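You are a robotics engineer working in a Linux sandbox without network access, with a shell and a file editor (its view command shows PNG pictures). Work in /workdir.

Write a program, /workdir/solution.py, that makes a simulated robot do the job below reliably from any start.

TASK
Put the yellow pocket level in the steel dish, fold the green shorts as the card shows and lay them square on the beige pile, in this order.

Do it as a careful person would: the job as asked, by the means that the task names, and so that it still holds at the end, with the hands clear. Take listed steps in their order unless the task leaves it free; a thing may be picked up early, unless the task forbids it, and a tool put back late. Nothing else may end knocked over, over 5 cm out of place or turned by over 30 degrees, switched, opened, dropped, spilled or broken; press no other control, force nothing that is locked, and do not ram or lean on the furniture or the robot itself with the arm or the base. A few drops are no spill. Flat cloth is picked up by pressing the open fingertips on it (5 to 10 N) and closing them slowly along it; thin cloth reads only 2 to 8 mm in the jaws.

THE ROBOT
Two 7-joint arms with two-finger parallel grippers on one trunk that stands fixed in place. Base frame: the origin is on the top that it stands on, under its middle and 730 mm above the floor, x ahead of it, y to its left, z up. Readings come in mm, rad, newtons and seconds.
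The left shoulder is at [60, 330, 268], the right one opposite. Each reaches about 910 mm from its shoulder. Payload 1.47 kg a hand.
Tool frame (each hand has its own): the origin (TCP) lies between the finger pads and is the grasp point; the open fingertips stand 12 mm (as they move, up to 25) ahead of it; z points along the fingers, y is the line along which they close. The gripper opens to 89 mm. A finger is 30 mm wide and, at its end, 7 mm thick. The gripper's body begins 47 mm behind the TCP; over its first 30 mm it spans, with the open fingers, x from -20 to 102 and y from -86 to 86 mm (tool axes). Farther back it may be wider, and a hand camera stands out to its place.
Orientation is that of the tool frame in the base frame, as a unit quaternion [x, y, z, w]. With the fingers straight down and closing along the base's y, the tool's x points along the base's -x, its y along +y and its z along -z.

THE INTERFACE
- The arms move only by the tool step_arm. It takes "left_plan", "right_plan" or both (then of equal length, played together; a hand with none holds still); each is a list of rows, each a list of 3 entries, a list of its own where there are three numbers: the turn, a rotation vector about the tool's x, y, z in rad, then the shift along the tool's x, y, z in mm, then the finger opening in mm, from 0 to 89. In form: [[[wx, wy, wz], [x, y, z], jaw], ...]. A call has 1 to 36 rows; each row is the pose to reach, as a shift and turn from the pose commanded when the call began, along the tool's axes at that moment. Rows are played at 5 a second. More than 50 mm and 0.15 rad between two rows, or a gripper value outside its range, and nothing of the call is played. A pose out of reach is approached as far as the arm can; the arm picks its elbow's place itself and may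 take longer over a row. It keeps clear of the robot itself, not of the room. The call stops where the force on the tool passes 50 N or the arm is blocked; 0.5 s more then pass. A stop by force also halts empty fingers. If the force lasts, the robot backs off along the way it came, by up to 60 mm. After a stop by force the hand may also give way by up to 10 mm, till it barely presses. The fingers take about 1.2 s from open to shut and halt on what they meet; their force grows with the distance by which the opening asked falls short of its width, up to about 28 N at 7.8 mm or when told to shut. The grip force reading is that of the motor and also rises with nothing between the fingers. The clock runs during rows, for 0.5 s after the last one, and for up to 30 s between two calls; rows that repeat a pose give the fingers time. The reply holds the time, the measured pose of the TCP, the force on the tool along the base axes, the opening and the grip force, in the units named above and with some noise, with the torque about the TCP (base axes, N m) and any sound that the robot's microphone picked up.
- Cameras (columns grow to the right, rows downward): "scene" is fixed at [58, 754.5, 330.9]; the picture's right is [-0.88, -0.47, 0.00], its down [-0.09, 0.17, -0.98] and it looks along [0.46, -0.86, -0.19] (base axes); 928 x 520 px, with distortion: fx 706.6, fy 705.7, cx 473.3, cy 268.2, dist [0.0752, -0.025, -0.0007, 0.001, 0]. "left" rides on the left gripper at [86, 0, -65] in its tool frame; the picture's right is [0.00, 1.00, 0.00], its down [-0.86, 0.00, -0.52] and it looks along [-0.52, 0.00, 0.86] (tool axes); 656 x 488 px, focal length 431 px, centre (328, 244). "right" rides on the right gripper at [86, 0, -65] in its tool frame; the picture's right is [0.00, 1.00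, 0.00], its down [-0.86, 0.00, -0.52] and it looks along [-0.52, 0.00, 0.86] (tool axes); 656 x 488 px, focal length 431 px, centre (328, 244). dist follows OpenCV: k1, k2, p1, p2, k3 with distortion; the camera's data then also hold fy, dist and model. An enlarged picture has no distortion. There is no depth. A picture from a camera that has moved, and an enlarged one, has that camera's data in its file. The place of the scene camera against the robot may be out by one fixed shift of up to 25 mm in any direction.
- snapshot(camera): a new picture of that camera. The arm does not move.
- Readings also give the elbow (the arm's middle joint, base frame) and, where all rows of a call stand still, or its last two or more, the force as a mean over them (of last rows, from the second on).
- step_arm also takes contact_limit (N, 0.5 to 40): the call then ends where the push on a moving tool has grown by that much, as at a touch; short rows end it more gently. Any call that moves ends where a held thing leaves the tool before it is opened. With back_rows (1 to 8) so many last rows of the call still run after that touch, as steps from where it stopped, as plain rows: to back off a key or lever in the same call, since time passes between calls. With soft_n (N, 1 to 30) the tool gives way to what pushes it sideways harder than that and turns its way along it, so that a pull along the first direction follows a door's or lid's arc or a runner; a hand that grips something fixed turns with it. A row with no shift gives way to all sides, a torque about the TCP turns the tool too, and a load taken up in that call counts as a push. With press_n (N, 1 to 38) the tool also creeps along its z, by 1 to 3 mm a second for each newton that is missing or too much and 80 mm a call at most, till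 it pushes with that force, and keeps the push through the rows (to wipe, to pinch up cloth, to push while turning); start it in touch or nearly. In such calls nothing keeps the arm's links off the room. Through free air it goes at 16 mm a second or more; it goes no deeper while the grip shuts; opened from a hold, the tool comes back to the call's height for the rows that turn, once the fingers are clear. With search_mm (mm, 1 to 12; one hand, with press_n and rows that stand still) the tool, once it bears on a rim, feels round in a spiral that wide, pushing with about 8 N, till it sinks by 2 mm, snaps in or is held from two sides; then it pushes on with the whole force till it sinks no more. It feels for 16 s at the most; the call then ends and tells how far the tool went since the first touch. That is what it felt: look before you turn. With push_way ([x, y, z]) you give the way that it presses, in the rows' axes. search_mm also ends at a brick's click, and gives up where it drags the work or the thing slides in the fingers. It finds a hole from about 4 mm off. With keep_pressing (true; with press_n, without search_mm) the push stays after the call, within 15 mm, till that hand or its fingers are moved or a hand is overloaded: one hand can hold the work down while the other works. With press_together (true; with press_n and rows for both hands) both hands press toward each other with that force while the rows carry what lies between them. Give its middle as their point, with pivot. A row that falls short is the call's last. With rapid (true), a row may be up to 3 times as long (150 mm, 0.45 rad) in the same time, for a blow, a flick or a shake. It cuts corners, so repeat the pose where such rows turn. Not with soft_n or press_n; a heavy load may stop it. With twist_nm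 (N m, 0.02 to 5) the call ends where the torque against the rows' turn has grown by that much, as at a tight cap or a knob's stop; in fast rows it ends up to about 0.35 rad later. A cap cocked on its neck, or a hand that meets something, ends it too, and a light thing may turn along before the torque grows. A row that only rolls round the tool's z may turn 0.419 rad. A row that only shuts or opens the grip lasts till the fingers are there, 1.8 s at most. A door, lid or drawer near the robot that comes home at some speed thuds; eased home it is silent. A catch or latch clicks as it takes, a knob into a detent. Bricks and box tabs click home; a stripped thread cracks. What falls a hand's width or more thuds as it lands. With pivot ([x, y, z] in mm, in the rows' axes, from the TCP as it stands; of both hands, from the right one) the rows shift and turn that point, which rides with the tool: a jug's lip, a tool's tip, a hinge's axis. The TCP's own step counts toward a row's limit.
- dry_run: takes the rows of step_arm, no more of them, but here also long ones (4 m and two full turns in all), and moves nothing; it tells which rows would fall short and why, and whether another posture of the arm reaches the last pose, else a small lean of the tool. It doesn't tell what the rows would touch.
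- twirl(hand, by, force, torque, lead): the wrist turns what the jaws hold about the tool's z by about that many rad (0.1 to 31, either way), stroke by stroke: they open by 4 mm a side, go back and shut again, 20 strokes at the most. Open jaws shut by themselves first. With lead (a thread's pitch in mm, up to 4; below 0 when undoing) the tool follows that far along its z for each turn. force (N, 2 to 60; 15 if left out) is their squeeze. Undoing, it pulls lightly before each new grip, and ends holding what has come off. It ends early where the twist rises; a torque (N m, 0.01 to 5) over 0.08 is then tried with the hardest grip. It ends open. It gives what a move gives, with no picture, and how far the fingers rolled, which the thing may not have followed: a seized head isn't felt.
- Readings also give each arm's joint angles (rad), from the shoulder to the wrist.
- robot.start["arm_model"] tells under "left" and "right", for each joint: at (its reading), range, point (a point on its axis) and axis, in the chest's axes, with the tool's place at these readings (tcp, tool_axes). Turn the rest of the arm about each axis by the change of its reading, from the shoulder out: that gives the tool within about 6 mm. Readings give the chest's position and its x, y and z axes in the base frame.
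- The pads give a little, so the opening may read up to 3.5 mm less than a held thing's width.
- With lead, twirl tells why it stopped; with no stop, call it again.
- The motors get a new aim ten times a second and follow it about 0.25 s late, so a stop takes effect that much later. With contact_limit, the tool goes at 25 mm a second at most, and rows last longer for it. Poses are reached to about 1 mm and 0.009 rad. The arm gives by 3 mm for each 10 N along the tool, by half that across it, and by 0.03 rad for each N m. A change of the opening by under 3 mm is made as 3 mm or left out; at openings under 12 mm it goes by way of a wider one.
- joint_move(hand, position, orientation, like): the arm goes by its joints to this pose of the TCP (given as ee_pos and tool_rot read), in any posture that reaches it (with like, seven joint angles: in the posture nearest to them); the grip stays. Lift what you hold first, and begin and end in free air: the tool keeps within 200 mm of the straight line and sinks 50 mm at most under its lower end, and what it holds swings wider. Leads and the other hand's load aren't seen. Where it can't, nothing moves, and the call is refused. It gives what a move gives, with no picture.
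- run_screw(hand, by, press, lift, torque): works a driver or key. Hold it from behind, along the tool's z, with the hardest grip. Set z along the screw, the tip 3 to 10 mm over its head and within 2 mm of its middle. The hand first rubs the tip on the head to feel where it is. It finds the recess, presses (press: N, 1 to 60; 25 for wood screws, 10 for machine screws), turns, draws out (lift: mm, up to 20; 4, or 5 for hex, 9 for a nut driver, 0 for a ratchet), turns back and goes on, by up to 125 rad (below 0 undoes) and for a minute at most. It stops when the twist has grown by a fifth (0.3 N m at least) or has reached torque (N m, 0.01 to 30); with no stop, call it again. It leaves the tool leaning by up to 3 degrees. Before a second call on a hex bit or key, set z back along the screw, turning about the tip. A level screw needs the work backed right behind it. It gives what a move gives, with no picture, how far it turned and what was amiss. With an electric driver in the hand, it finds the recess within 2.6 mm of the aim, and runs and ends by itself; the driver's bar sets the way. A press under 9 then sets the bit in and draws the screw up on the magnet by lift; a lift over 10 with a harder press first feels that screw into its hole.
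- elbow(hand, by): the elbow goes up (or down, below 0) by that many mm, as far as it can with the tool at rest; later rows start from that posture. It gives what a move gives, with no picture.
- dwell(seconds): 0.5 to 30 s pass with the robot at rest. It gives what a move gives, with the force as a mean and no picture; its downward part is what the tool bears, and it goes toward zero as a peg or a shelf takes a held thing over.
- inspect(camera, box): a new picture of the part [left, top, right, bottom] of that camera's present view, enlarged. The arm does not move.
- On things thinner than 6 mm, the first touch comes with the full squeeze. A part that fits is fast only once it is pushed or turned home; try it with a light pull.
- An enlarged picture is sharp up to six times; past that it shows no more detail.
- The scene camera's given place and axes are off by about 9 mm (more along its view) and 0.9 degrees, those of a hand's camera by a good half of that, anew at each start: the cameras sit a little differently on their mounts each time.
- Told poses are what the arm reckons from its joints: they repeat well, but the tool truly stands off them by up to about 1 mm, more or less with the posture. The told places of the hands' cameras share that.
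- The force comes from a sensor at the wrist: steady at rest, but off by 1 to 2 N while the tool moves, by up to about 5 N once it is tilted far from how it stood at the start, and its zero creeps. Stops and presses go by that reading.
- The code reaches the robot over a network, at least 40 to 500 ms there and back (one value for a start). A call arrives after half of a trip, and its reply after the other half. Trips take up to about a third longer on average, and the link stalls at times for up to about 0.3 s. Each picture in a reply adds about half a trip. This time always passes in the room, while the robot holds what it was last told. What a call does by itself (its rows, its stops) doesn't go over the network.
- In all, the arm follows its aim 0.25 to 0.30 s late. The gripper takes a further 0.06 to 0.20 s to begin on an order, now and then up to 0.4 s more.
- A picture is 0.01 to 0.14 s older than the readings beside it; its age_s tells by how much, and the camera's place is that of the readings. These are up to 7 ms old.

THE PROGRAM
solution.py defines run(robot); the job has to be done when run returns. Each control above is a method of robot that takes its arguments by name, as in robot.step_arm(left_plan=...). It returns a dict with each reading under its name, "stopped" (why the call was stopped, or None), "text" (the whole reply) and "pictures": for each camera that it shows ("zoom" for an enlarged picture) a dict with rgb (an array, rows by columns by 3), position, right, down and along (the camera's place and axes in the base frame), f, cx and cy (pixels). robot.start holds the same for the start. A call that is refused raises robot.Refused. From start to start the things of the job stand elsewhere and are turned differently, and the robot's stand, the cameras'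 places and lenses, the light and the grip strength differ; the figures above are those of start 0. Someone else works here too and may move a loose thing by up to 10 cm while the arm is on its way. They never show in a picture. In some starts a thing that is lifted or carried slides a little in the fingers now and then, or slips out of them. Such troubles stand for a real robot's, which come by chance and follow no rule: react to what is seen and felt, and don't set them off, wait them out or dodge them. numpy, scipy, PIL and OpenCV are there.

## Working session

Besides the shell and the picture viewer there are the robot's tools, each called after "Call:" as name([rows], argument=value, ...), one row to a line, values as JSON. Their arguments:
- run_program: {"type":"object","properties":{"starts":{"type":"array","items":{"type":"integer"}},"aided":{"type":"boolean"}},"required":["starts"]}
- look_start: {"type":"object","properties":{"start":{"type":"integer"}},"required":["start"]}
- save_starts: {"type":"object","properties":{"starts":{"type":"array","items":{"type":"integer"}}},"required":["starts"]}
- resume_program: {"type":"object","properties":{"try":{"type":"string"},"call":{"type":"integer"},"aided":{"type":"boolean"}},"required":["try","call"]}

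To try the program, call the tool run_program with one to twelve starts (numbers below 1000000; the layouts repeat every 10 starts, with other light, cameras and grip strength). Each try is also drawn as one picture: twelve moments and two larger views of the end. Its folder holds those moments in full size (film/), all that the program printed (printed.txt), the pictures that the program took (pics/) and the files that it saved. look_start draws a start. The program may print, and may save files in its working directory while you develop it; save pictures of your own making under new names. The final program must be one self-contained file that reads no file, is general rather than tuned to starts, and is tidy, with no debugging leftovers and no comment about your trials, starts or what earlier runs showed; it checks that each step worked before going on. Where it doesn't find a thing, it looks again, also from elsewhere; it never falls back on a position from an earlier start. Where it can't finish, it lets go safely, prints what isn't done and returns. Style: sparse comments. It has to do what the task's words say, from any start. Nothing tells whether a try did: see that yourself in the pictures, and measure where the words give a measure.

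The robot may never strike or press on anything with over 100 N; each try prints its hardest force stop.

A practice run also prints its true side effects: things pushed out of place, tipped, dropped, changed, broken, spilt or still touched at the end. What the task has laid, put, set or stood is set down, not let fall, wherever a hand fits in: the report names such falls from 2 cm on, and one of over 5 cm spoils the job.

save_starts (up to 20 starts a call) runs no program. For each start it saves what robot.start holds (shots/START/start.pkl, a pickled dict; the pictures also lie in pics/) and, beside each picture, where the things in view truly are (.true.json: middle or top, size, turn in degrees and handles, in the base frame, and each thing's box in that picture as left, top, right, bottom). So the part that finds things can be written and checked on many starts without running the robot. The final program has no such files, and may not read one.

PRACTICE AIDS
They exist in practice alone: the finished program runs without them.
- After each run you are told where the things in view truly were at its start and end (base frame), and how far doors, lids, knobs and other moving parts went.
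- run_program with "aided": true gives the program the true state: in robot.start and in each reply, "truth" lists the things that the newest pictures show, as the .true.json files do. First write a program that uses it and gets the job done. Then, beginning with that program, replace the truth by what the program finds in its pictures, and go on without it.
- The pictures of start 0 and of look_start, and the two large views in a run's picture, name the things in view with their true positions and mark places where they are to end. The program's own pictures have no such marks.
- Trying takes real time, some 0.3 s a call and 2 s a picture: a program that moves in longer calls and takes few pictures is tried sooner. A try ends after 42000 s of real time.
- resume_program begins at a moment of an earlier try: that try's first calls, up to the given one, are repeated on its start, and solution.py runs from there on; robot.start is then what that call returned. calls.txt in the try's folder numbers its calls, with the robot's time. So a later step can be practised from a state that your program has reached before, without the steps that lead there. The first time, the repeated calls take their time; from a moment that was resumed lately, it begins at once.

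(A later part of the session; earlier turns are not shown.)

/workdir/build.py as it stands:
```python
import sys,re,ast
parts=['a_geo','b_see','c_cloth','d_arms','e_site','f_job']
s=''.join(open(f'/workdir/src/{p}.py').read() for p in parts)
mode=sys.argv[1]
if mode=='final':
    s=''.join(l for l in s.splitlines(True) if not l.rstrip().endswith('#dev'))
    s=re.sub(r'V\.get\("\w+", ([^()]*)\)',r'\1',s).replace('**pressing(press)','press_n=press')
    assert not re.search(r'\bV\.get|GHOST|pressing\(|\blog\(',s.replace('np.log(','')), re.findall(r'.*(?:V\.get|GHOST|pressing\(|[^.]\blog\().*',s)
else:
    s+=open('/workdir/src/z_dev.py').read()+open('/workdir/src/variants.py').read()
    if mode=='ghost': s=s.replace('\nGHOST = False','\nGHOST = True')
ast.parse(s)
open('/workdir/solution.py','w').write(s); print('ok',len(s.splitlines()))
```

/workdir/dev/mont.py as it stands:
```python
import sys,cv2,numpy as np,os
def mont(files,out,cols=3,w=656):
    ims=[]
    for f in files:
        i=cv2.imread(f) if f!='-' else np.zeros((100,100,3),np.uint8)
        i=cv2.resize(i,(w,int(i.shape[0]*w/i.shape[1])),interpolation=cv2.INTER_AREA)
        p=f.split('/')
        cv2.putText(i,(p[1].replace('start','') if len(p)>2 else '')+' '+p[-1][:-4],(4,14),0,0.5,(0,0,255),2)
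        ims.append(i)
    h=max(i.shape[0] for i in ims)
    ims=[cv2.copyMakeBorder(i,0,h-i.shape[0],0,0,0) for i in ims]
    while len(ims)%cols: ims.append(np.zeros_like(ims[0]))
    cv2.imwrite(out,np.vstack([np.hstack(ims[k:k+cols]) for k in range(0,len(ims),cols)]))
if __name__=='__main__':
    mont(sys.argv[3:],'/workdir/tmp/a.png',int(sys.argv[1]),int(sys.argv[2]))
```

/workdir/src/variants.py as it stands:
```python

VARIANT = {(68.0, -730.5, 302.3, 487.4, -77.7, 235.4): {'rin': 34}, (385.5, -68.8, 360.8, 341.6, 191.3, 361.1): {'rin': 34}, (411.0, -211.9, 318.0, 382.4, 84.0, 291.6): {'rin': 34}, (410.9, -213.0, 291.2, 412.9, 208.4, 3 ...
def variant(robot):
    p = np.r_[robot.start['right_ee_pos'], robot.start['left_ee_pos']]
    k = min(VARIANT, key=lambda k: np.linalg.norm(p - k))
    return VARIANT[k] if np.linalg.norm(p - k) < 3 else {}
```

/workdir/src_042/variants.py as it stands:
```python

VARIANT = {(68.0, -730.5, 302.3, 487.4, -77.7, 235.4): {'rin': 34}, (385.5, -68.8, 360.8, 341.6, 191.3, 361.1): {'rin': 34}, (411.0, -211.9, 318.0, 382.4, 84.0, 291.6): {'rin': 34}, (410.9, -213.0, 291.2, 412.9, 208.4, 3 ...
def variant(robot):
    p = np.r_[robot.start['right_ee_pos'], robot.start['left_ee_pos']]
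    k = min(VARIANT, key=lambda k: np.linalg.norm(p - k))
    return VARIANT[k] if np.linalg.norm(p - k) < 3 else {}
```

Call:
run_program(starts=[220,221,222,223,224,225,226,227,228,229,232,233], aided=true)

```text
start 220: the program ran to its end; ended at 444 s after 232 calls; force stops 0; side effects: none; picture: runs/043_start220/film.png
truly, at the start (base frame, mm): yellow pocket level middle [279.0, -401.0, 16.0], turned 145.0 degrees; steel dish top [407.0, -601.0, 4.0], turned -113.0 degrees; green work shorts middle [326.0, -117.0, 27.0], its own corners (two of the hem, then the upper outer ends) [[300.0, -87.0, 1.0], [252.0, -182.0, 1.0], [446.0, -187.0, 2.0], [377.0, -58.0, 1.0]], the middle of its top edge [436.0, -36.0, 1.0], 24% lying open; folding card middle [612.0, 145.0, 130.0], turned -95.0 degrees; folded beige shorts middle [345.0, 255.0, 24.0], turned -95.0 degrees; folded beige shorts middle [325.0, 249.0, 8.0], turned -97.0 degrees
truly, at the end (base frame, mm): yellow pocket level middle [417.0, -608.0, 20.0], turned 155.0 degrees; steel dish top [408.0, -601.0, 4.0], turned -113.0 degrees; green work shorts middle [291.0, -300.0, 11.0], its own corners (two of the hem, then the upper outer ends) [[175.0, -518.0, 5.0], [205.0, -107.0, 44.0], [501.0, -114.0, 23.0], [482.0, -471.0, 10.0]], the middle of its top edge [512.0, -301.0, 5.0], 65% lying open; folded beige shorts middle [345.0, 255.0, 24.0], turned -95.0 degrees; folded beige shorts middle [325.0, 249.0, 8.0], turned -97.0 degrees
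Setback with the shorts: once more
Not done: enough

start 221: the program ran to its end; ended at 436 s after 234 calls; force stops 0; side effects: none; picture: runs/043_start221/film.png
truly, at the start (base frame, mm): yellow pocket level middle [373.0, -72.0, 16.0], turned -42.0 degrees; green work shorts middle [303.0, 218.0, 27.0], its own corners (two of the hem, then the upper outer ends) [[271.0, 243.0, 1.0], [242.0, 140.0, 1.0], [433.0, 172.0, 2.0], [341.0, 286.0, 1.0]], the middle of its top edge [395.0, 318.0, 1.0], 24% lying open; steel dish middle [140.0, -160.0, 10.0], turned -80.0 degrees
truly, at the end (base frame, mm): yellow pocket level middle [147.0, -165.0, 20.0], turned 20.0 degrees; steel dish top [140.0, -160.0, 4.0], turned -80.0 degrees; green work shorts middle [334.0, -40.0, 12.0], its own corners (two of the hem, then the upper outer ends) [[206.0, -252.0, 23.0], [285.0, 108.0, 20.0], [529.0, 117.0, 19.0], [534.0, -199.0, 35.0]], the middle of its top edge [552.0, -35.0, 2.0], 60% lying open
Setback with the shorts: the shorts don't lie neatly on the pile
Not done: enough

start 222: the program ran to its end; ended at 469 s after 266 calls; force stops 0; side effects: none; picture: runs/043_start222/film.png
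truly, at the start (base frame, mm): yellow pocket level middle [344.0, -123.0, 16.0], turned -94.0 degrees; steel dish top [266.0, -310.0, 4.0], turned -64.0 degrees; green work shorts middle [338.0, 153.0, 27.0], its own corners (two of the hem, then the upper outer ends) [[308.0, 180.0, 1.0], [273.0, 79.0, 1.0], [465.0, 99.0, 2.0], [381.0, 219.0, 1.0]], the middle of its top edge [436.0, 248.0, 1.0], 24% lying open; steel dish middle [266.0, -310.0, 10.0], turned -64.0 degrees
truly, at the end (base frame, mm): yellow pocket level middle [265.0, -312.0, 20.0], turned -140.0 degrees; steel dish top [266.0, -310.0, 4.0], turned -64.0 degrees; green work shorts middle [352.0, 533.0, 44.0], its own corners (two of the hem, then the upper outer ends) [[485.0, 463.0, 1.0], [358.0, 352.0, 30.0], [454.0, 435.0, 40.0], [501.0, 561.0, 42.0]], the middle of its top edge [487.0, 608.0, 55.0], 33% lying open; steel dish middle [266.0, -310.0, 10.0], turned -64.0 degrees
Setback with the shorts: the shorts don't lie neatly on the pile
Setback with the shorts: the shorts won't come off the pile
Setback with the shorts: the shorts won't come off the pile
Setback with the shorts: the shorts won't come off the pile
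Setback with the shorts: the shorts won't come off the pile
Setback with the shorts: the shorts won't come off the pile
Not done: enough

start 223: the program ran to its end; ended at 403 s after 229 calls; force stops 0; side effects: none; picture: runs/043_start223/film.png
truly, at the start (base frame, mm): yellow pocket level middle [227.0, -83.0, 16.0], turned 154.0 degrees; steel dish top [318.0, -234.0, 4.0], turned -178.0 degrees; green work shorts middle [294.0, 156.0, 27.0], its own corners (two of the hem, then the upper outer ends) [[269.0, 187.0, 1.0], [220.0, 92.0, 1.0], [413.0, 85.0, 2.0], [346.0, 215.0, 1.0]], the middle of its top edge [405.0, 236.0, 1.0], 24% lying open; steel dish middle [318.0, -234.0, 10.0], turned -178.0 degrees; folding card middle [622.0, 508.0, 130.0], turned -87.0 degrees; folded beige shorts middle [355.0, 509.0, 24.0], turned -98.0 degrees; folded beige shorts middle [337.0, 506.0, 8.0], turned -100.0 degrees
truly, at the end (base frame, mm): yellow pocket level middle [328.0, -239.0, 20.0], turned -90.0 degrees; steel dish top [318.0, -234.0, 4.0], turned -178.0 degrees; green work shorts middle [305.0, 55.0, 13.0], its own corners (two of the hem, then the upper outer ends) [[196.0, -195.0, 2.0], [242.0, 268.0, 39.0], [477.0, 250.0, 35.0], [489.0, -91.0, 17.0]], the middle of its top edge [510.0, 66.0, 8.0], 60% lying open; steel dish middle [318.0, -234.0, 10.0], turned -178.0 degrees
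Setback with the shorts: once more
Not done: enough

start 224: the program ran to its end; ended at 452 s after 233 calls; force stops 0; side effects: none; picture: runs/043_start224/film.png
truly, at the start (base frame, mm): yellow pocket level middle [241.0, -124.0, 16.0], turned 55.0 degrees; steel dish top [386.0, -208.0, 4.0], turned -106.0 degrees; green work shorts middle [293.0, 217.0, 27.0], its own corners (two of the hem, then the upper outer ends) [[263.0, 243.0, 1.0], [228.0, 143.0, 1.0], [420.0, 162.0, 2.0], [336.0, 282.0, 1.0]], the middle of its top edge [391.0, 311.0, 1.0], 24% lying open; steel dish middle [386.0, -208.0, 10.0], turned -106.0 degrees
truly, at the end (base frame, mm): yellow pocket level middle [388.0, -210.0, 20.0], turned -17.0 degrees; steel dish top [386.0, -208.0, 4.0], turned -106.0 degrees; green work shorts middle [269.0, 117.0, 17.0], its own corners (two of the hem, then the upper outer ends) [[169.0, -114.0, 34.0], [255.0, 264.0, 32.0], [453.0, 262.0, 28.0], [165.0, 176.0, 24.0]], the middle of its top edge [334.0, 207.0, 29.0], 37% lying open
Setback with the shorts: the shorts don't lie neatly on the pile
Not done: enough

start 225: the program ran to its end; ended at 413 s after 218 calls; force stops 0; side effects: none; picture: runs/043_start225/film.png
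truly, at the start (base frame, mm): yellow pocket level middle [417.0, -161.0, 16.0], turned 72.0 degrees; steel dish top [186.0, -99.0, 4.0], turned 114.0 degrees; green work shorts middle [339.0, 148.0, 27.0], its own corners (two of the hem, then the upper outer ends) [[314.0, 179.0, 1.0], [264.0, 85.0, 1.0], [458.0, 76.0, 2.0], [392.0, 206.0, 1.0]], the middle of its top edge [451.0, 227.0, 1.0], 24% lying open; steel dish middle [186.0, -99.0, 10.0], turned 114.0 degrees; folding card middle [645.0, 479.0, 130.0], turned -91.0 degrees; folded beige shorts middle [355.0, 545.0, 24.0], turned -73.0 degrees; folded beige shorts middle [338.0, 538.0, 8.0], turned -75.0 degrees
truly, at the end (base frame, mm): yellow pocket level middle [198.0, -95.0, 20.0], turned 24.0 degrees; steel dish top [186.0, -99.0, 4.0], turned 114.0 degrees; green work shorts middle [544.0, -66.0, 12.0], its own corners (two of the hem, then the upper outer ends) [[529.0, -281.0, 3.0], [301.0, -62.0, 15.0], [606.0, 141.0, 25.0], [576.0, 134.0, 31.0]], the middle of its top edge [497.0, 26.0, 28.0], 42% lying open
Setback with the shorts: once more
Not done: enough

start 226: the program ran to its end; ended at 484 s after 232 calls; force stops 0; side effects: none; picture: runs/043_start226/film.png
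truly, at the start (base frame, mm): yellow pocket level middle [276.0, -66.0, 16.0], turned -144.0 degrees; steel dish top [323.0, -267.0, 4.0], turned -109.0 degrees; green work shorts middle [302.0, 158.0, 27.0], its own corners (two of the hem, then the upper outer ends) [[271.0, 183.0, 1.0], [240.0, 81.0, 1.0], [432.0, 109.0, 2.0], [342.0, 224.0, 1.0]], the middle of its top edge [396.0, 256.0, 1.0], 24% lying open; steel dish middle [323.0, -267.0, 10.0], turned -109.0 degrees
truly, at the end (base frame, mm): yellow pocket level middle [328.0, -276.0, 20.0], turned 160.0 degrees; steel dish top [323.0, -267.0, 4.0], turned -109.0 degrees; green work shorts middle [303.0, 32.0, 12.0], its own corners (two of the hem, then the upper outer ends) [[231.0, -219.0, 8.0], [159.0, 136.0, 2.0], [480.0, 233.0, 14.0], [491.0, -123.0, 3.0]], the middle of its top edge [510.0, 43.0, 2.0], 57% lying open; steel dish middle [323.0, -267.0, 10.0], turned -109.0 degrees
Setback with the shorts: once more
Not done: enough

start 227: the program ran to its end; ended at 408 s after 229 calls; force stops 0; side effects: none; picture: runs/043_start227/film.png
truly, at the start (base frame, mm): yellow pocket level middle [198.0, -185.0, 16.0], turned -168.0 degrees; green work shorts middle [361.0, 179.0, 27.0], its own corners (two of the hem, then the upper outer ends) [[331.0, 205.0, 1.0], [298.0, 104.0, 1.0], [490.0, 127.0, 2.0], [403.0, 245.0, 1.0]], the middle of its top edge [457.0, 275.0, 1.0], 24% lying open; steel dish middle [330.0, -230.0, 10.0], turned -153.0 degrees
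truly, at the end (base frame, mm): yellow pocket level middle [336.0, -235.0, 20.0], turned 115.0 degrees; steel dish top [330.0, -230.0, 4.0], turned -153.0 degrees; green work shorts middle [293.0, 92.0, 14.0], its own corners (two of the hem, then the upper outer ends) [[241.0, -110.0, 8.0], [133.0, 239.0, 1.0], [482.0, 272.0, 16.0], [410.0, -61.0, 9.0]], the middle of its top edge [499.0, 86.0, 1.0], 51% lying open; steel dish middle [330.0, -230.0, 10.0], turned -153.0 degrees
Setback with the shorts: once more
Not done: enough

start 228: the program ran to its end; ended at 405 s after 217 calls; force stops 0; side effects: none; picture: runs/043_start228/film.png
truly, at the start (base frame, mm): yellow pocket level middle [147.0, -170.0, 16.0], turned -135.0 degrees; steel dish top [400.0, -306.0, 4.0], turned -91.0 degrees; green work shorts middle [338.0, -16.0, 27.0], its own corners (two of the hem, then the upper outer ends) [[306.0, 8.0, 1.0], [281.0, -96.0, 1.0], [470.0, -57.0, 2.0], [374.0, 53.0, 1.0]], the middle of its top edge [426.0, 88.0, 1.0], 24% lying open; steel dish middle [400.0, -306.0, 10.0], turned -91.0 degrees; folding card middle [620.0, 200.0, 130.0], turned -90.0 degrees; folded beige shorts middle [369.0, 318.0, 24.0], turned -90.0 degrees; folded beige shorts middle [350.0, 305.0, 8.0], turned -93.0 degrees
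truly, at the end (base frame, mm): yellow pocket level middle [412.0, -315.0, 20.0], turned 176.0 degrees; steel dish top [411.0, -309.0, 4.0], turned -96.0 degrees; green work shorts middle [458.0, -43.0, 18.0], its own corners (two of the hem, then the upper outer ends) [[463.0, 245.0, 52.0], [309.0, -205.0, 9.0], [531.0, -266.0, 27.0], [389.0, -109.0, 6.0]], the middle of its top edge [475.0, -180.0, 9.0], 41% lying open; folding card middle [620.0, 200.0, 130.0], turned -90.0 degrees; folded beige shorts middle [369.0, 318.0, 24.0], turned -90.0 degrees; folded beige shorts middle [350.0, 305.0, 8.0], turned -93.0 degrees
Not done: enough

start 229: the program ran to its end; ended at 476 s after 236 calls; force stops 0; side effects: none; picture: runs/043_start229/film.png
truly, at the start (base frame, mm): yellow pocket level middle [61.0, -172.0, 16.0], turned 145.0 degrees; steel dish top [313.0, -265.0, 4.0], turned -80.0 degrees; green work shorts middle [316.0, 119.0, 27.0], its own corners (two of the hem, then the upper outer ends) [[280.0, 135.0, 1.0], [277.0, 29.0, 1.0], [454.0, 106.0, 2.0], [337.0, 194.0, 1.0]], the middle of its top edge [381.0, 239.0, 1.0], 24% lying open; steel dish middle [313.0, -265.0, 10.0], turned -80.0 degrees; folding card middle [616.0, 419.0, 130.0], turned -86.0 degrees
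truly, at the end (base frame, mm): yellow pocket level middle [319.0, -269.0, 20.0], turned 9.0 degrees; steel dish top [313.0, -266.0, 4.0], turned -81.0 degrees; green work shorts middle [191.0, 35.0, 16.0], its own corners (two of the hem, then the upper outer ends) [[238.0, -268.0, 37.0], [132.0, 197.0, 4.0], [326.0, 247.0, 25.0], [66.0, 52.0, 7.0]], the middle of its top edge [199.0, 147.0, 14.0], 41% lying open; steel dish middle [313.0, -266.0, 10.0], turned -81.0 degrees
Setback with the shorts: once more
Not done: enough

start 232: the program ran to its end; ended at 481 s after 239 calls; force stops 0; side effects: none; picture: runs/043_start232/film.png
truly, at the start (base frame, mm): yellow pocket level middle [344.0, -123.0, 16.0], turned -94.0 degrees; steel dish top [266.0, -310.0, 4.0], turned -64.0 degrees; green work shorts middle [338.0, 153.0, 27.0], its own corners (two of the hem, then the upper outer ends) [[308.0, 180.0, 1.0], [273.0, 79.0, 1.0], [465.0, 99.0, 2.0], [381.0, 219.0, 1.0]], the middle of its top edge [436.0, 248.0, 1.0], 24% lying open; steel dish middle [266.0, -310.0, 10.0], turned -64.0 degrees
truly, at the end (base frame, mm): yellow pocket level middle [274.0, -316.0, 20.0], turned -155.0 degrees; steel dish top [266.0, -310.0, 4.0], turned -64.0 degrees; green work shorts middle [301.0, -22.0, 12.0], its own corners (two of the hem, then the upper outer ends) [[222.0, -264.0, 6.0], [151.0, 111.0, 6.0], [488.0, 185.0, 18.0], [503.0, -180.0, 7.0]], the middle of its top edge [495.0, -9.0, 19.0], 59% lying open; steel dish middle [266.0, -310.0, 10.0], turned -64.0 degrees
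Setback with the shorts: once more
Not done: enough

start 233: the program ran to its end; ended at 453 s after 229 calls; force stops 0; side effects: none; picture: runs/043_start233/film.png
truly, at the start (base frame, mm): yellow pocket level middle [227.0, -83.0, 16.0], turned 154.0 degrees; steel dish top [318.0, -234.0, 4.0], turned -178.0 degrees; green work shorts middle [294.0, 156.0, 27.0], its own corners (two of the hem, then the upper outer ends) [[269.0, 187.0, 1.0], [220.0, 92.0, 1.0], [413.0, 85.0, 2.0], [346.0, 215.0, 1.0]], the middle of its top edge [405.0, 236.0, 1.0], 24% lying open; steel dish middle [318.0, -234.0, 10.0], turned -178.0 degrees
truly, at the end (base frame, mm): yellow pocket level middle [322.0, -235.0, 20.0], turned -90.0 degrees; steel dish top [318.0, -234.0, 4.0], turned -178.0 degrees; green work shorts middle [323.0, 78.0, 10.0], its own corners (two of the hem, then the upper outer ends) [[206.0, -136.0, 30.0], [252.0, 301.0, 7.0], [518.0, 283.0, 18.0], [539.0, -75.0, 15.0]], the middle of its top edge [538.0, 97.0, 2.0], 64% lying open; steel dish middle [318.0, -234.0, 10.0], turned -178.0 degrees
Setback with the shorts: once more
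Not done: enough
```

```bash
cd /workdir; ls build.py; grep -c "def nip" solution.py; for d in runs/043_*; do echo "--- ${d#runs/043_start} $(grep -h '^variant' $d/log.txt)"; grep "== k\|TROUBLE\|PASSED\|nipped" $d/log.txt | awk '{ if ($1=="==") printf "%s(%d) ", substr($2,4), $NF/1000; else if ($1=="nipped") printf "n%s:%s ", $2, $10; else printf "[%s %s %s] ", $1,$2,$3}'; echo; grep -h "slant\|proud" $d/log.txt | cut -c1-110; grep -m1 "track askew" $d/log.txt; done; python3 tmp/fm.py 043 | cut -c1-200
```

```text
build.py
0
--- 220 variant {}
A(56) T(78) B(126) H(129) C(183) D(114) F(71) F(72) [PASSED  ] [TROUBLE once more] A(80) n15:g2.8 T(93) B(138) H(155) 
   slant 22 drawn 7 [-247.7  -26. ] [-269.3 -221. ]
   proud [-0.7 -8.6  6.6 -0.7] size [ 5.8 -9.3] turn 1.3 miss 4.8
   proud [ 0.5 -8.3  6.2 -0. ] size [ 6.7 -8.3] turn 1.1 miss 4.6
   track askew -0.0 pushed 0 lengths [0. 0.] pulls [135.7 142.7]
--- 221 variant {}
A(60) T(85) B(134) H(161) C(228) D(121) F(72) F(73) [TROUBLE the shorts] A(81) n15:g0.0 n10:g3.1 T(80) B(121) H(151) 
   slant 16 drawn 139 [-250.6  -26. ] [-266.4 -218.1]
   proud [ 6.9 15.7 -8.8 -0.6] size [-1.8 15.1] turn 0.7 miss 5.5
   proud [  8.6  16.4 -10.2  -0.7] size [-1.6 15.7] turn 0.5 miss 5.4
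   track askew -0.9 pushed 7 lengths [ 42.2 100.3] pulls [116.2 116.5]
--- 222 variant {}
A(61) T(80) B(125) H(154) C(201) D(125) F(83) [TROUBLE the shorts] A(93) n15:g0.0 n10:g0.0 n5:g0.0 n0:g0.0 [TROUBLE the shorts] A(92) n15:g0.0 n10:g0.0 n5:g0.0 n0:g0.0 [TROUBLE the shorts] A(92) n15:g0.0 n10:g0.0 n5:g0.0 n0:g0.0 [TROUBLE the shorts] A(91) n15:g0.0 n10:g0.0 n5:g0.0 n0:g0.0 [TROUBLE the shorts] A(91) n15:g0.0 n10:g0.0 n5:g0.0 n0:g0.0 [TROUBLE the shorts] A(91) 
   slant 14 drawn 35 [-251.3  -26. ] [-265.7 -230.6]
   proud [-3.6  8.2 33.  31.8] size [29.4 40. ] turn 1.3 miss 9.7
   track askew -0.1 pushed 0 lengths [34.8  0. ] pulls [125.  148.7]
--- 223 variant {}
A(57) T(79) B(137) H(143) C(210) D(115) F(66) F(68) [PASSED  ] [TROUBLE once more] A(76) n15:g8.0 T(79) B(119) H(147) 
   slant 24 drawn 22 [-246.4  -26. ] [-270.6 -223.8]
   proud [  8.2 -10.3 -11.6  -0.4] size [ -3.3 -10.6] turn -1.4 miss 7.1
   proud [ 9.9 -9.2 -7.6 -3.8] size [  2.3 -12.9] turn -0.8 miss 5.6
   track askew -0.1 pushed 9 lengths [18.4  0. ] pulls [ 92.1 151.2]
--- 224 variant {}
A(58) T(73) B(126) H(155) C(189) D(120) F(74) F(75) [TROUBLE the shorts] A(85) n15:g3.5 T(89) B(137) H(91) 
   slant 5 drawn 154 [-255.8  -26. ] [-261.2 -235.1]
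   proud [10.  24.   8.6 -4.1] size [18.7 19.8] turn -3.4 miss 7.6
   proud [15.1 25.1 10.  -6.5] size [25.1 18.6] turn -4.6 miss 7.4
   track askew -1.7 pushed 19 lengths [64.8 88.3] pulls [119.5 128. ]
--- 225 variant {}
A(57) T(74) B(138) H(129) C(213) D(113) F(66) F(67) [PASSED  ] [TROUBLE once more] A(75) n15:g0.0 n10:g3.7 T(39) B(95) H(97) 
   slant 26 drawn 50 [-245.5  -26. ] [-271.5 -216. ]
   proud [ -0.1 -10.7   3.4   5.9] size [ 3.3 -4.8] turn 1.7 miss 6.4
   proud [ 1.8 -9.9  4.8  6. ] size [ 6.7 -3.9] turn 1.6 miss 6.0
   track askew -0.5 pushed 24 lengths [0. 0.] pulls [123.8 112.6]
--- 226 variant {}
A(55) T(73) B(117) H(142) C(202) D(109) F(65) F(66) [PASSED  ] [TROUBLE once more] A(75) n15:g10.0 T(93) B(109) H(130) 
   slant 26 drawn 194 [-245.5  -26. ] [-271.5 -201.9]
   proud [ 7.8  0.9 -8.9 -5.8] size [-1.1 -4.9] turn -1.7 miss 6.8
   proud [12.   1.4 -9.8 -5.2] size [ 2.2 -3.9] turn -1.2 miss 6.0
   track askew 0.5 pushed 0 lengths [  0.  206.4] pulls [162.2 118.7]
--- 227 variant {}
A(59) T(81) B(135) H(144) C(216) D(120) F(69) F(71) [PASSED  ] [TROUBLE once more] A(79) n15:g3.9 T(88) B(107) H(123) 
   slant 22 drawn 33 [-247.3  -26. ] [-269.7 -223.1]
   proud [ 2.6 -7.9 -1.9 -2.4] size [  0.7 -10.2] turn 0.9 miss 5.7
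   proud [ 3.3 -8.5 -2.5 -1. ] size [ 0.8 -9.5] turn 0.2 miss 5.2
   track askew -0.2 pushed 0 lengths [33.5  0. ] pulls [148.3 128.6]
--- 228 variant {}
A(57) T(85) B(97) H(135) T(49) B(103) H(99) T(71) B(117) H(106) T(68) B(96) 
--- 229 variant {}
A(59) T(83) B(123) H(131) C(226) D(124) F(71) F(72) [PASSED  ] [TROUBLE once more] A(80) n15:g1.8 n10:g2.4 n5:g3.1 T(100) B(145) H(99) 
   slant 17 drawn 26 [-249.8  -26. ] [-267.2 -228.9]
   proud [  8.1   4.7 -10.6  -3.7] size [-2.5  1. ] turn 0.7 miss 7.4
   proud [  8.6   4.5 -10.   -3.5] size [-1.4  1. ] turn 0.5 miss 6.6
   track askew -0.1 pushed 10 lengths [21.9  0. ] pulls [129.7 156.3]
--- 232 variant {}
A(58) T(81) B(127) H(144) C(214) D(117) F(70) F(72) [PASSED  ] [TROUBLE once more] A(80) n15:g0.0 n10:g3.9 T(87) B(107) H(145) 
   slant 16 drawn 35 [-250.5  -26. ] [-266.5 -228.9]
   proud [ 0.7 -8.4  2.6  0.4] size [ 3.3 -7.9] turn 0.9 miss 3.8
   proud [ 0.1 -8.3  6.4 -0.3] size [ 6.6 -8.6] turn 1.8 miss 3.5
   track askew -0.1 pushed 0 lengths [34.8  0. ] pulls [125.  148.7]
--- 233 variant {}
A(57) T(91) B(135) H(152) C(199) D(115) F(68) F(69) [PASSED  ] [TROUBLE once more] A(78) n15:g3.5 T(100) B(130) H(156) 
   slant 23 drawn 7 [-247.  -26.] [-270.  -216.6]
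   proud [ 13.1 -15.6  -6.8   1.2] size [  6.2 -14.4] turn -1.0 miss 7.5
   proud [ 15.7 -14.6  -8.6  -1.9] size [  7.1 -16.5] turn 0.0 miss 6.5
   track askew -0.3 pushed 6 lengths [0. 0.] pulls [161.6 138.9]
220 left edge +1.5° y-1 | waist -2.4° x271 | fold -2.2° x-3 | box [  -6.9 -297.8] [272.7   4. ] minrect [275.3 306.1] -2.2
221 left edge -3.4° y-6 | waist -1.1° x255 | fold -4.1° x-8 | box [ -15.6 -322.5] [255.7   3.2] minrect [266.2 318.5] -3.3
222 left edge +12.1° y+15 | waist +5.6° x293 | fold -2.3° x-0 | box [  -3.9 -314. ] [298.5  35.8] minrect [308.1 341.7] 5.2
223 left edge -0.6° y-5 | waist -0.1° x255 | fold -5.3° x-10 | box [ -16.5 -296.5] [258.6   0.4] minrect [274.6 295.8] -0.8
224 left edge -4.7° y-14 | waist -0.9° x273 | fold -9.9° x-1 | box [ -22.3 -331.2] [275.6  -2.6] minrect [281.6 323.1] -5.1
225 left edge +4.1° y+1 | waist +7.7° x265 | fold -2.5° x-3 | box [  -9.2 -295.5] [270.7  10.5] minrect [281.3 304. ] 1.6
226 left edge -2.9° y-6 | waist -0.5° x252 | fold -5.5° x-3 | box [ -18.6 -307.7] [256.4  -1.6] minrect [258.6 303.4] -5.6
227 left edge -1.8° y-1 | waist -1.1° x259 | fold -5.4° x-3 | box [ -10.7 -297.5] [263.    2.9] minrect [268.3 298.4] -1.6
229 left edge -4.0° y-9 | waist -0.8° x252 | fold -4.2° x-10 | box [ -15.9 -310.9] [255.6   0.4] minrect [268.8 310.3] -3.6
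232 left edge -0.3° y-1 | waist +2.3° x268 | fold -1.3° x-4 | box [  -7.1 -297.8] [272.4   3.6] minrect [279.3 300.3] -0.6
233 left edge -2.3° y-3 | waist -0.4° x253 | fold -4.2° x-16 | box [ -23.1 -291. ] [256.8   2.5] minrect [276.3 289.3] -1.8
```

View /workdir/tmp/a.png

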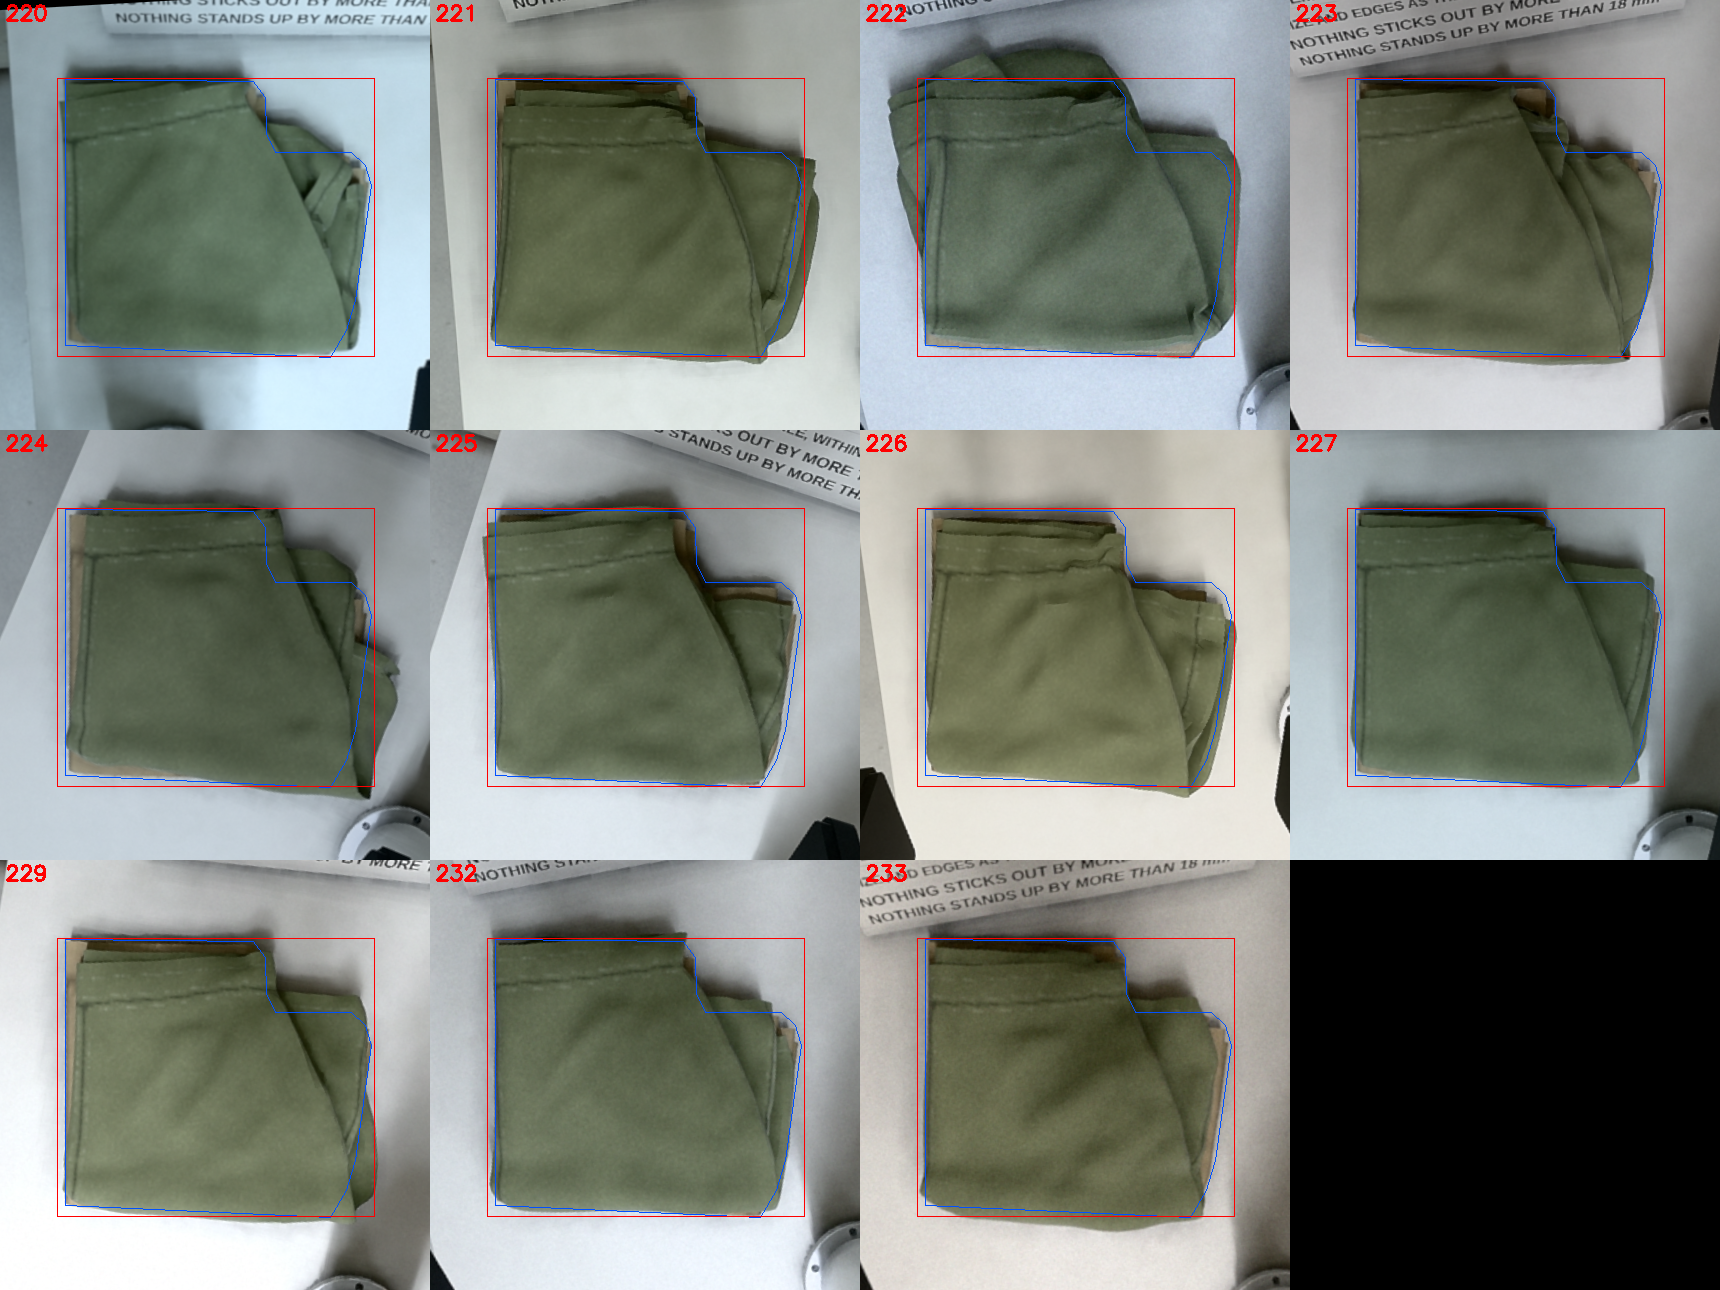

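```bash
cd /workdir; F="$(ls runs/043_start228/k*.png | tr '\n' ' ')"; for s in 224 225 229; do F="$F $(ls runs/043_start$s/k*.png | tail -3 | tr '\n' ' ')"; done;  F="$F $(ls runs/043_start222/k*[CD].png runs/043_start224/k*D.png | tr '\n' ' ')"; python3 dev/mont.py 6 300 $F; grep -A1 "== k" runs/043_start228/log.txt | grep -o "k[0-9][0-9][A-Z]\|own_corners=\S*" | paste - - ; grep "leg on leg" runs/043_*/log.txt | cut -c15-170; grep -A8 "leg on leg" runs/043_start222/log.txt | grep -v place | cut -c1-200; grep "nipped 0" runs/043_start222/log.txt | head -2;  grep "^track" runs/043_start222/log.txt
```

```text
k01A	own_corners=[[306,8,1],[281,-96,1],[470,-57,2],[374,53,1]]
k02T	own_corners=[[219,-69,2],[356,122,7],[190,360,258],[211,307,4]]
k03B	own_corners=[[587,-253,53],[224,152,4],[441,237,45],[377,43,25]]
k04H	own_corners=[[238,-446,16],[78,-1,15],[430,-10,9],[409,-305,33]]
k05T	own_corners=[[226,-259,10],[237,-184,3],[258,-311,89],[261,-367,162]]
k06B	own_corners=[[237,-71,14],[463,201,25],[536,-14,12],[569,-128,4]]
k07H	own_corners=[[162,-424,12],[87,12,4],[187,1,1],[336,-222,2]]
k08T	own_corners=[[157,-243,11],[210,5,5],[308,-308,16],[282,-443,219]]
k09B	own_corners=[[247,-215,14],[444,247,49],[537,-14,10],[579,-237,16]]
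k10H	own_corners=[[234,-421,12],[114,1,10],[253,-26,6],[428,-248,16]]
k11T	own_corners=[[294,68,13],[311,-288,2],[259,-413,268],[215,-365,2]]
k12B	own_corners=[[453,220,64],[309,-205,9],[531,-266,27],[389,-109,6]]
220/log.txt:leg on leg (626,-223,-52.8) length 469 width 271 area 114230 [-188.4    2.6 -246.3    1.3 -271.    -2.1 -292.7  -15.6]
221/log.txt:leg on leg (613,204,-8.1) length 500 width 268 area 121005 [-200.6   -4.8 -250.2    2.8 -268.1   -2.3 -281.7   -6.5]
222/log.txt:leg on leg (632,113,-21.9) length 499 width 281 area 125977 [-200.     1.2 -255.9    0.5 -280.6   -1.2 -300.9  -13.8]
223/log.txt:leg on leg (611,192,-12.9) length 484 width 274 area 115897 [-203.8   -3.  -241.2    1.3 -273.8   -1.4 -288.2   -7.5]
224/log.txt:leg on leg (606,193,-13.2) length 484 width 285 area 120579 [-198.2   -0.4 -255.5   -0.8 -285.1    0.2 -297.8   -7.7]
225/log.txt:leg on leg (611,179,-11.2) length 480 width 266 area 113450 [-190.2    1.3 -242.     0.6 -266.    -3.1 -280.    -7.4]
226/log.txt:leg on leg (609,200,-7.9) length 477 width 252 area 109433 [-189.1   -3.6 -234.1    1.1 -251.9   -0.2 -261.     3.5]
227/log.txt:leg on leg (619,196,-9.9) length 486 width 273 area 120903 [-198.2   -1.2 -245.2   -0.6 -273.1   -2.5 -288.9   -2.8]
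229/log.txt:leg on leg (628,111,-21.4) length 490 width 279 area 124827 [-197.     0.4 -250.9    0.1 -278.9   -1.8 -298.    -8.8]
232/log.txt:leg on leg (615,124,-18.7) length 478 width 279 area 117954 [-192.3   -0.4 -245.4    0.5 -278.9   -1.9 -298.4   -7.5]
233/log.txt:leg on leg (618,195,-11.3) length 479 width 267 area 115660 [-184.9    0.  -236.1    0.4 -266.6   -1.5 -290.7  -11. ]
leg on leg (632,113,-21.9) length 499 width 281 area 125977 [-200.     1.2 -255.9    0.5 -280.6   -1.2 -300.9  -13.8]
   slant 14 drawn 35 [-251.3  -26. ] [-265.7 -230.6]
   q ('l', [23, -11, 1, 148, 1, 43, 92]) ('r', [50, -3, 3, 140, 0, 43, -14])
   touch t=259.7 real=4607 | l [390, 182, 23] g76.4 F[-0.4, -0.1, 3.9] | r [299, -1, 22] g76.0 F[-0.7, -1.3, 3.5]
   touch t=260.9 real=4642 | l [390, 182, 21] g77.2 F[-1.2, -0.2, 7.8] | r [299, -1, 21] g76.8 F[-1.1, -2.1, 8.4]
   pinched t=266.8 real=4862 | l [392, 181, 29] g8.0 F[1.0, -1.6, 9.0] | r [300, 1, 29] g10.4 F[-0.7, 1.2, 9.1]
track (248,647,-10.7) (244,658,-11.0) (240,669,-11.2) (237,680,-11.5) (237,680,-11.5) (239,681,-14.5) (239,681,-14.4)
   carried t=273.3 real=5102 | l [534, 560, 320] g6.8 F[-0.2, -1.4, -2.4] | r [481, 362, 317] g10.0 F[0.5, 1.0, -1.3]
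   carried t=276.4 real=5209 | l [280, 609, 83] g6.8 F[1.1, -1.6, -0.3] | r [228, 408, 77] g10.0 F[0.7, 0.4, -0.7]
   nipped 0 t=321.1 real=6086 | l [465, 468, 57] g0.0 F[0.4, 0.3, -0.1]
   nipped 0 t=355.6 real=6813 | l [469, 467, 56] g0.0 F[0.0, 0.0, -0.4]
track (248,647,-10.7) (244,658,-11.0) (240,669,-11.2) (237,680,-11.5) (237,680,-11.5) (239,681,-14.5) (239,681,-14.4)
```

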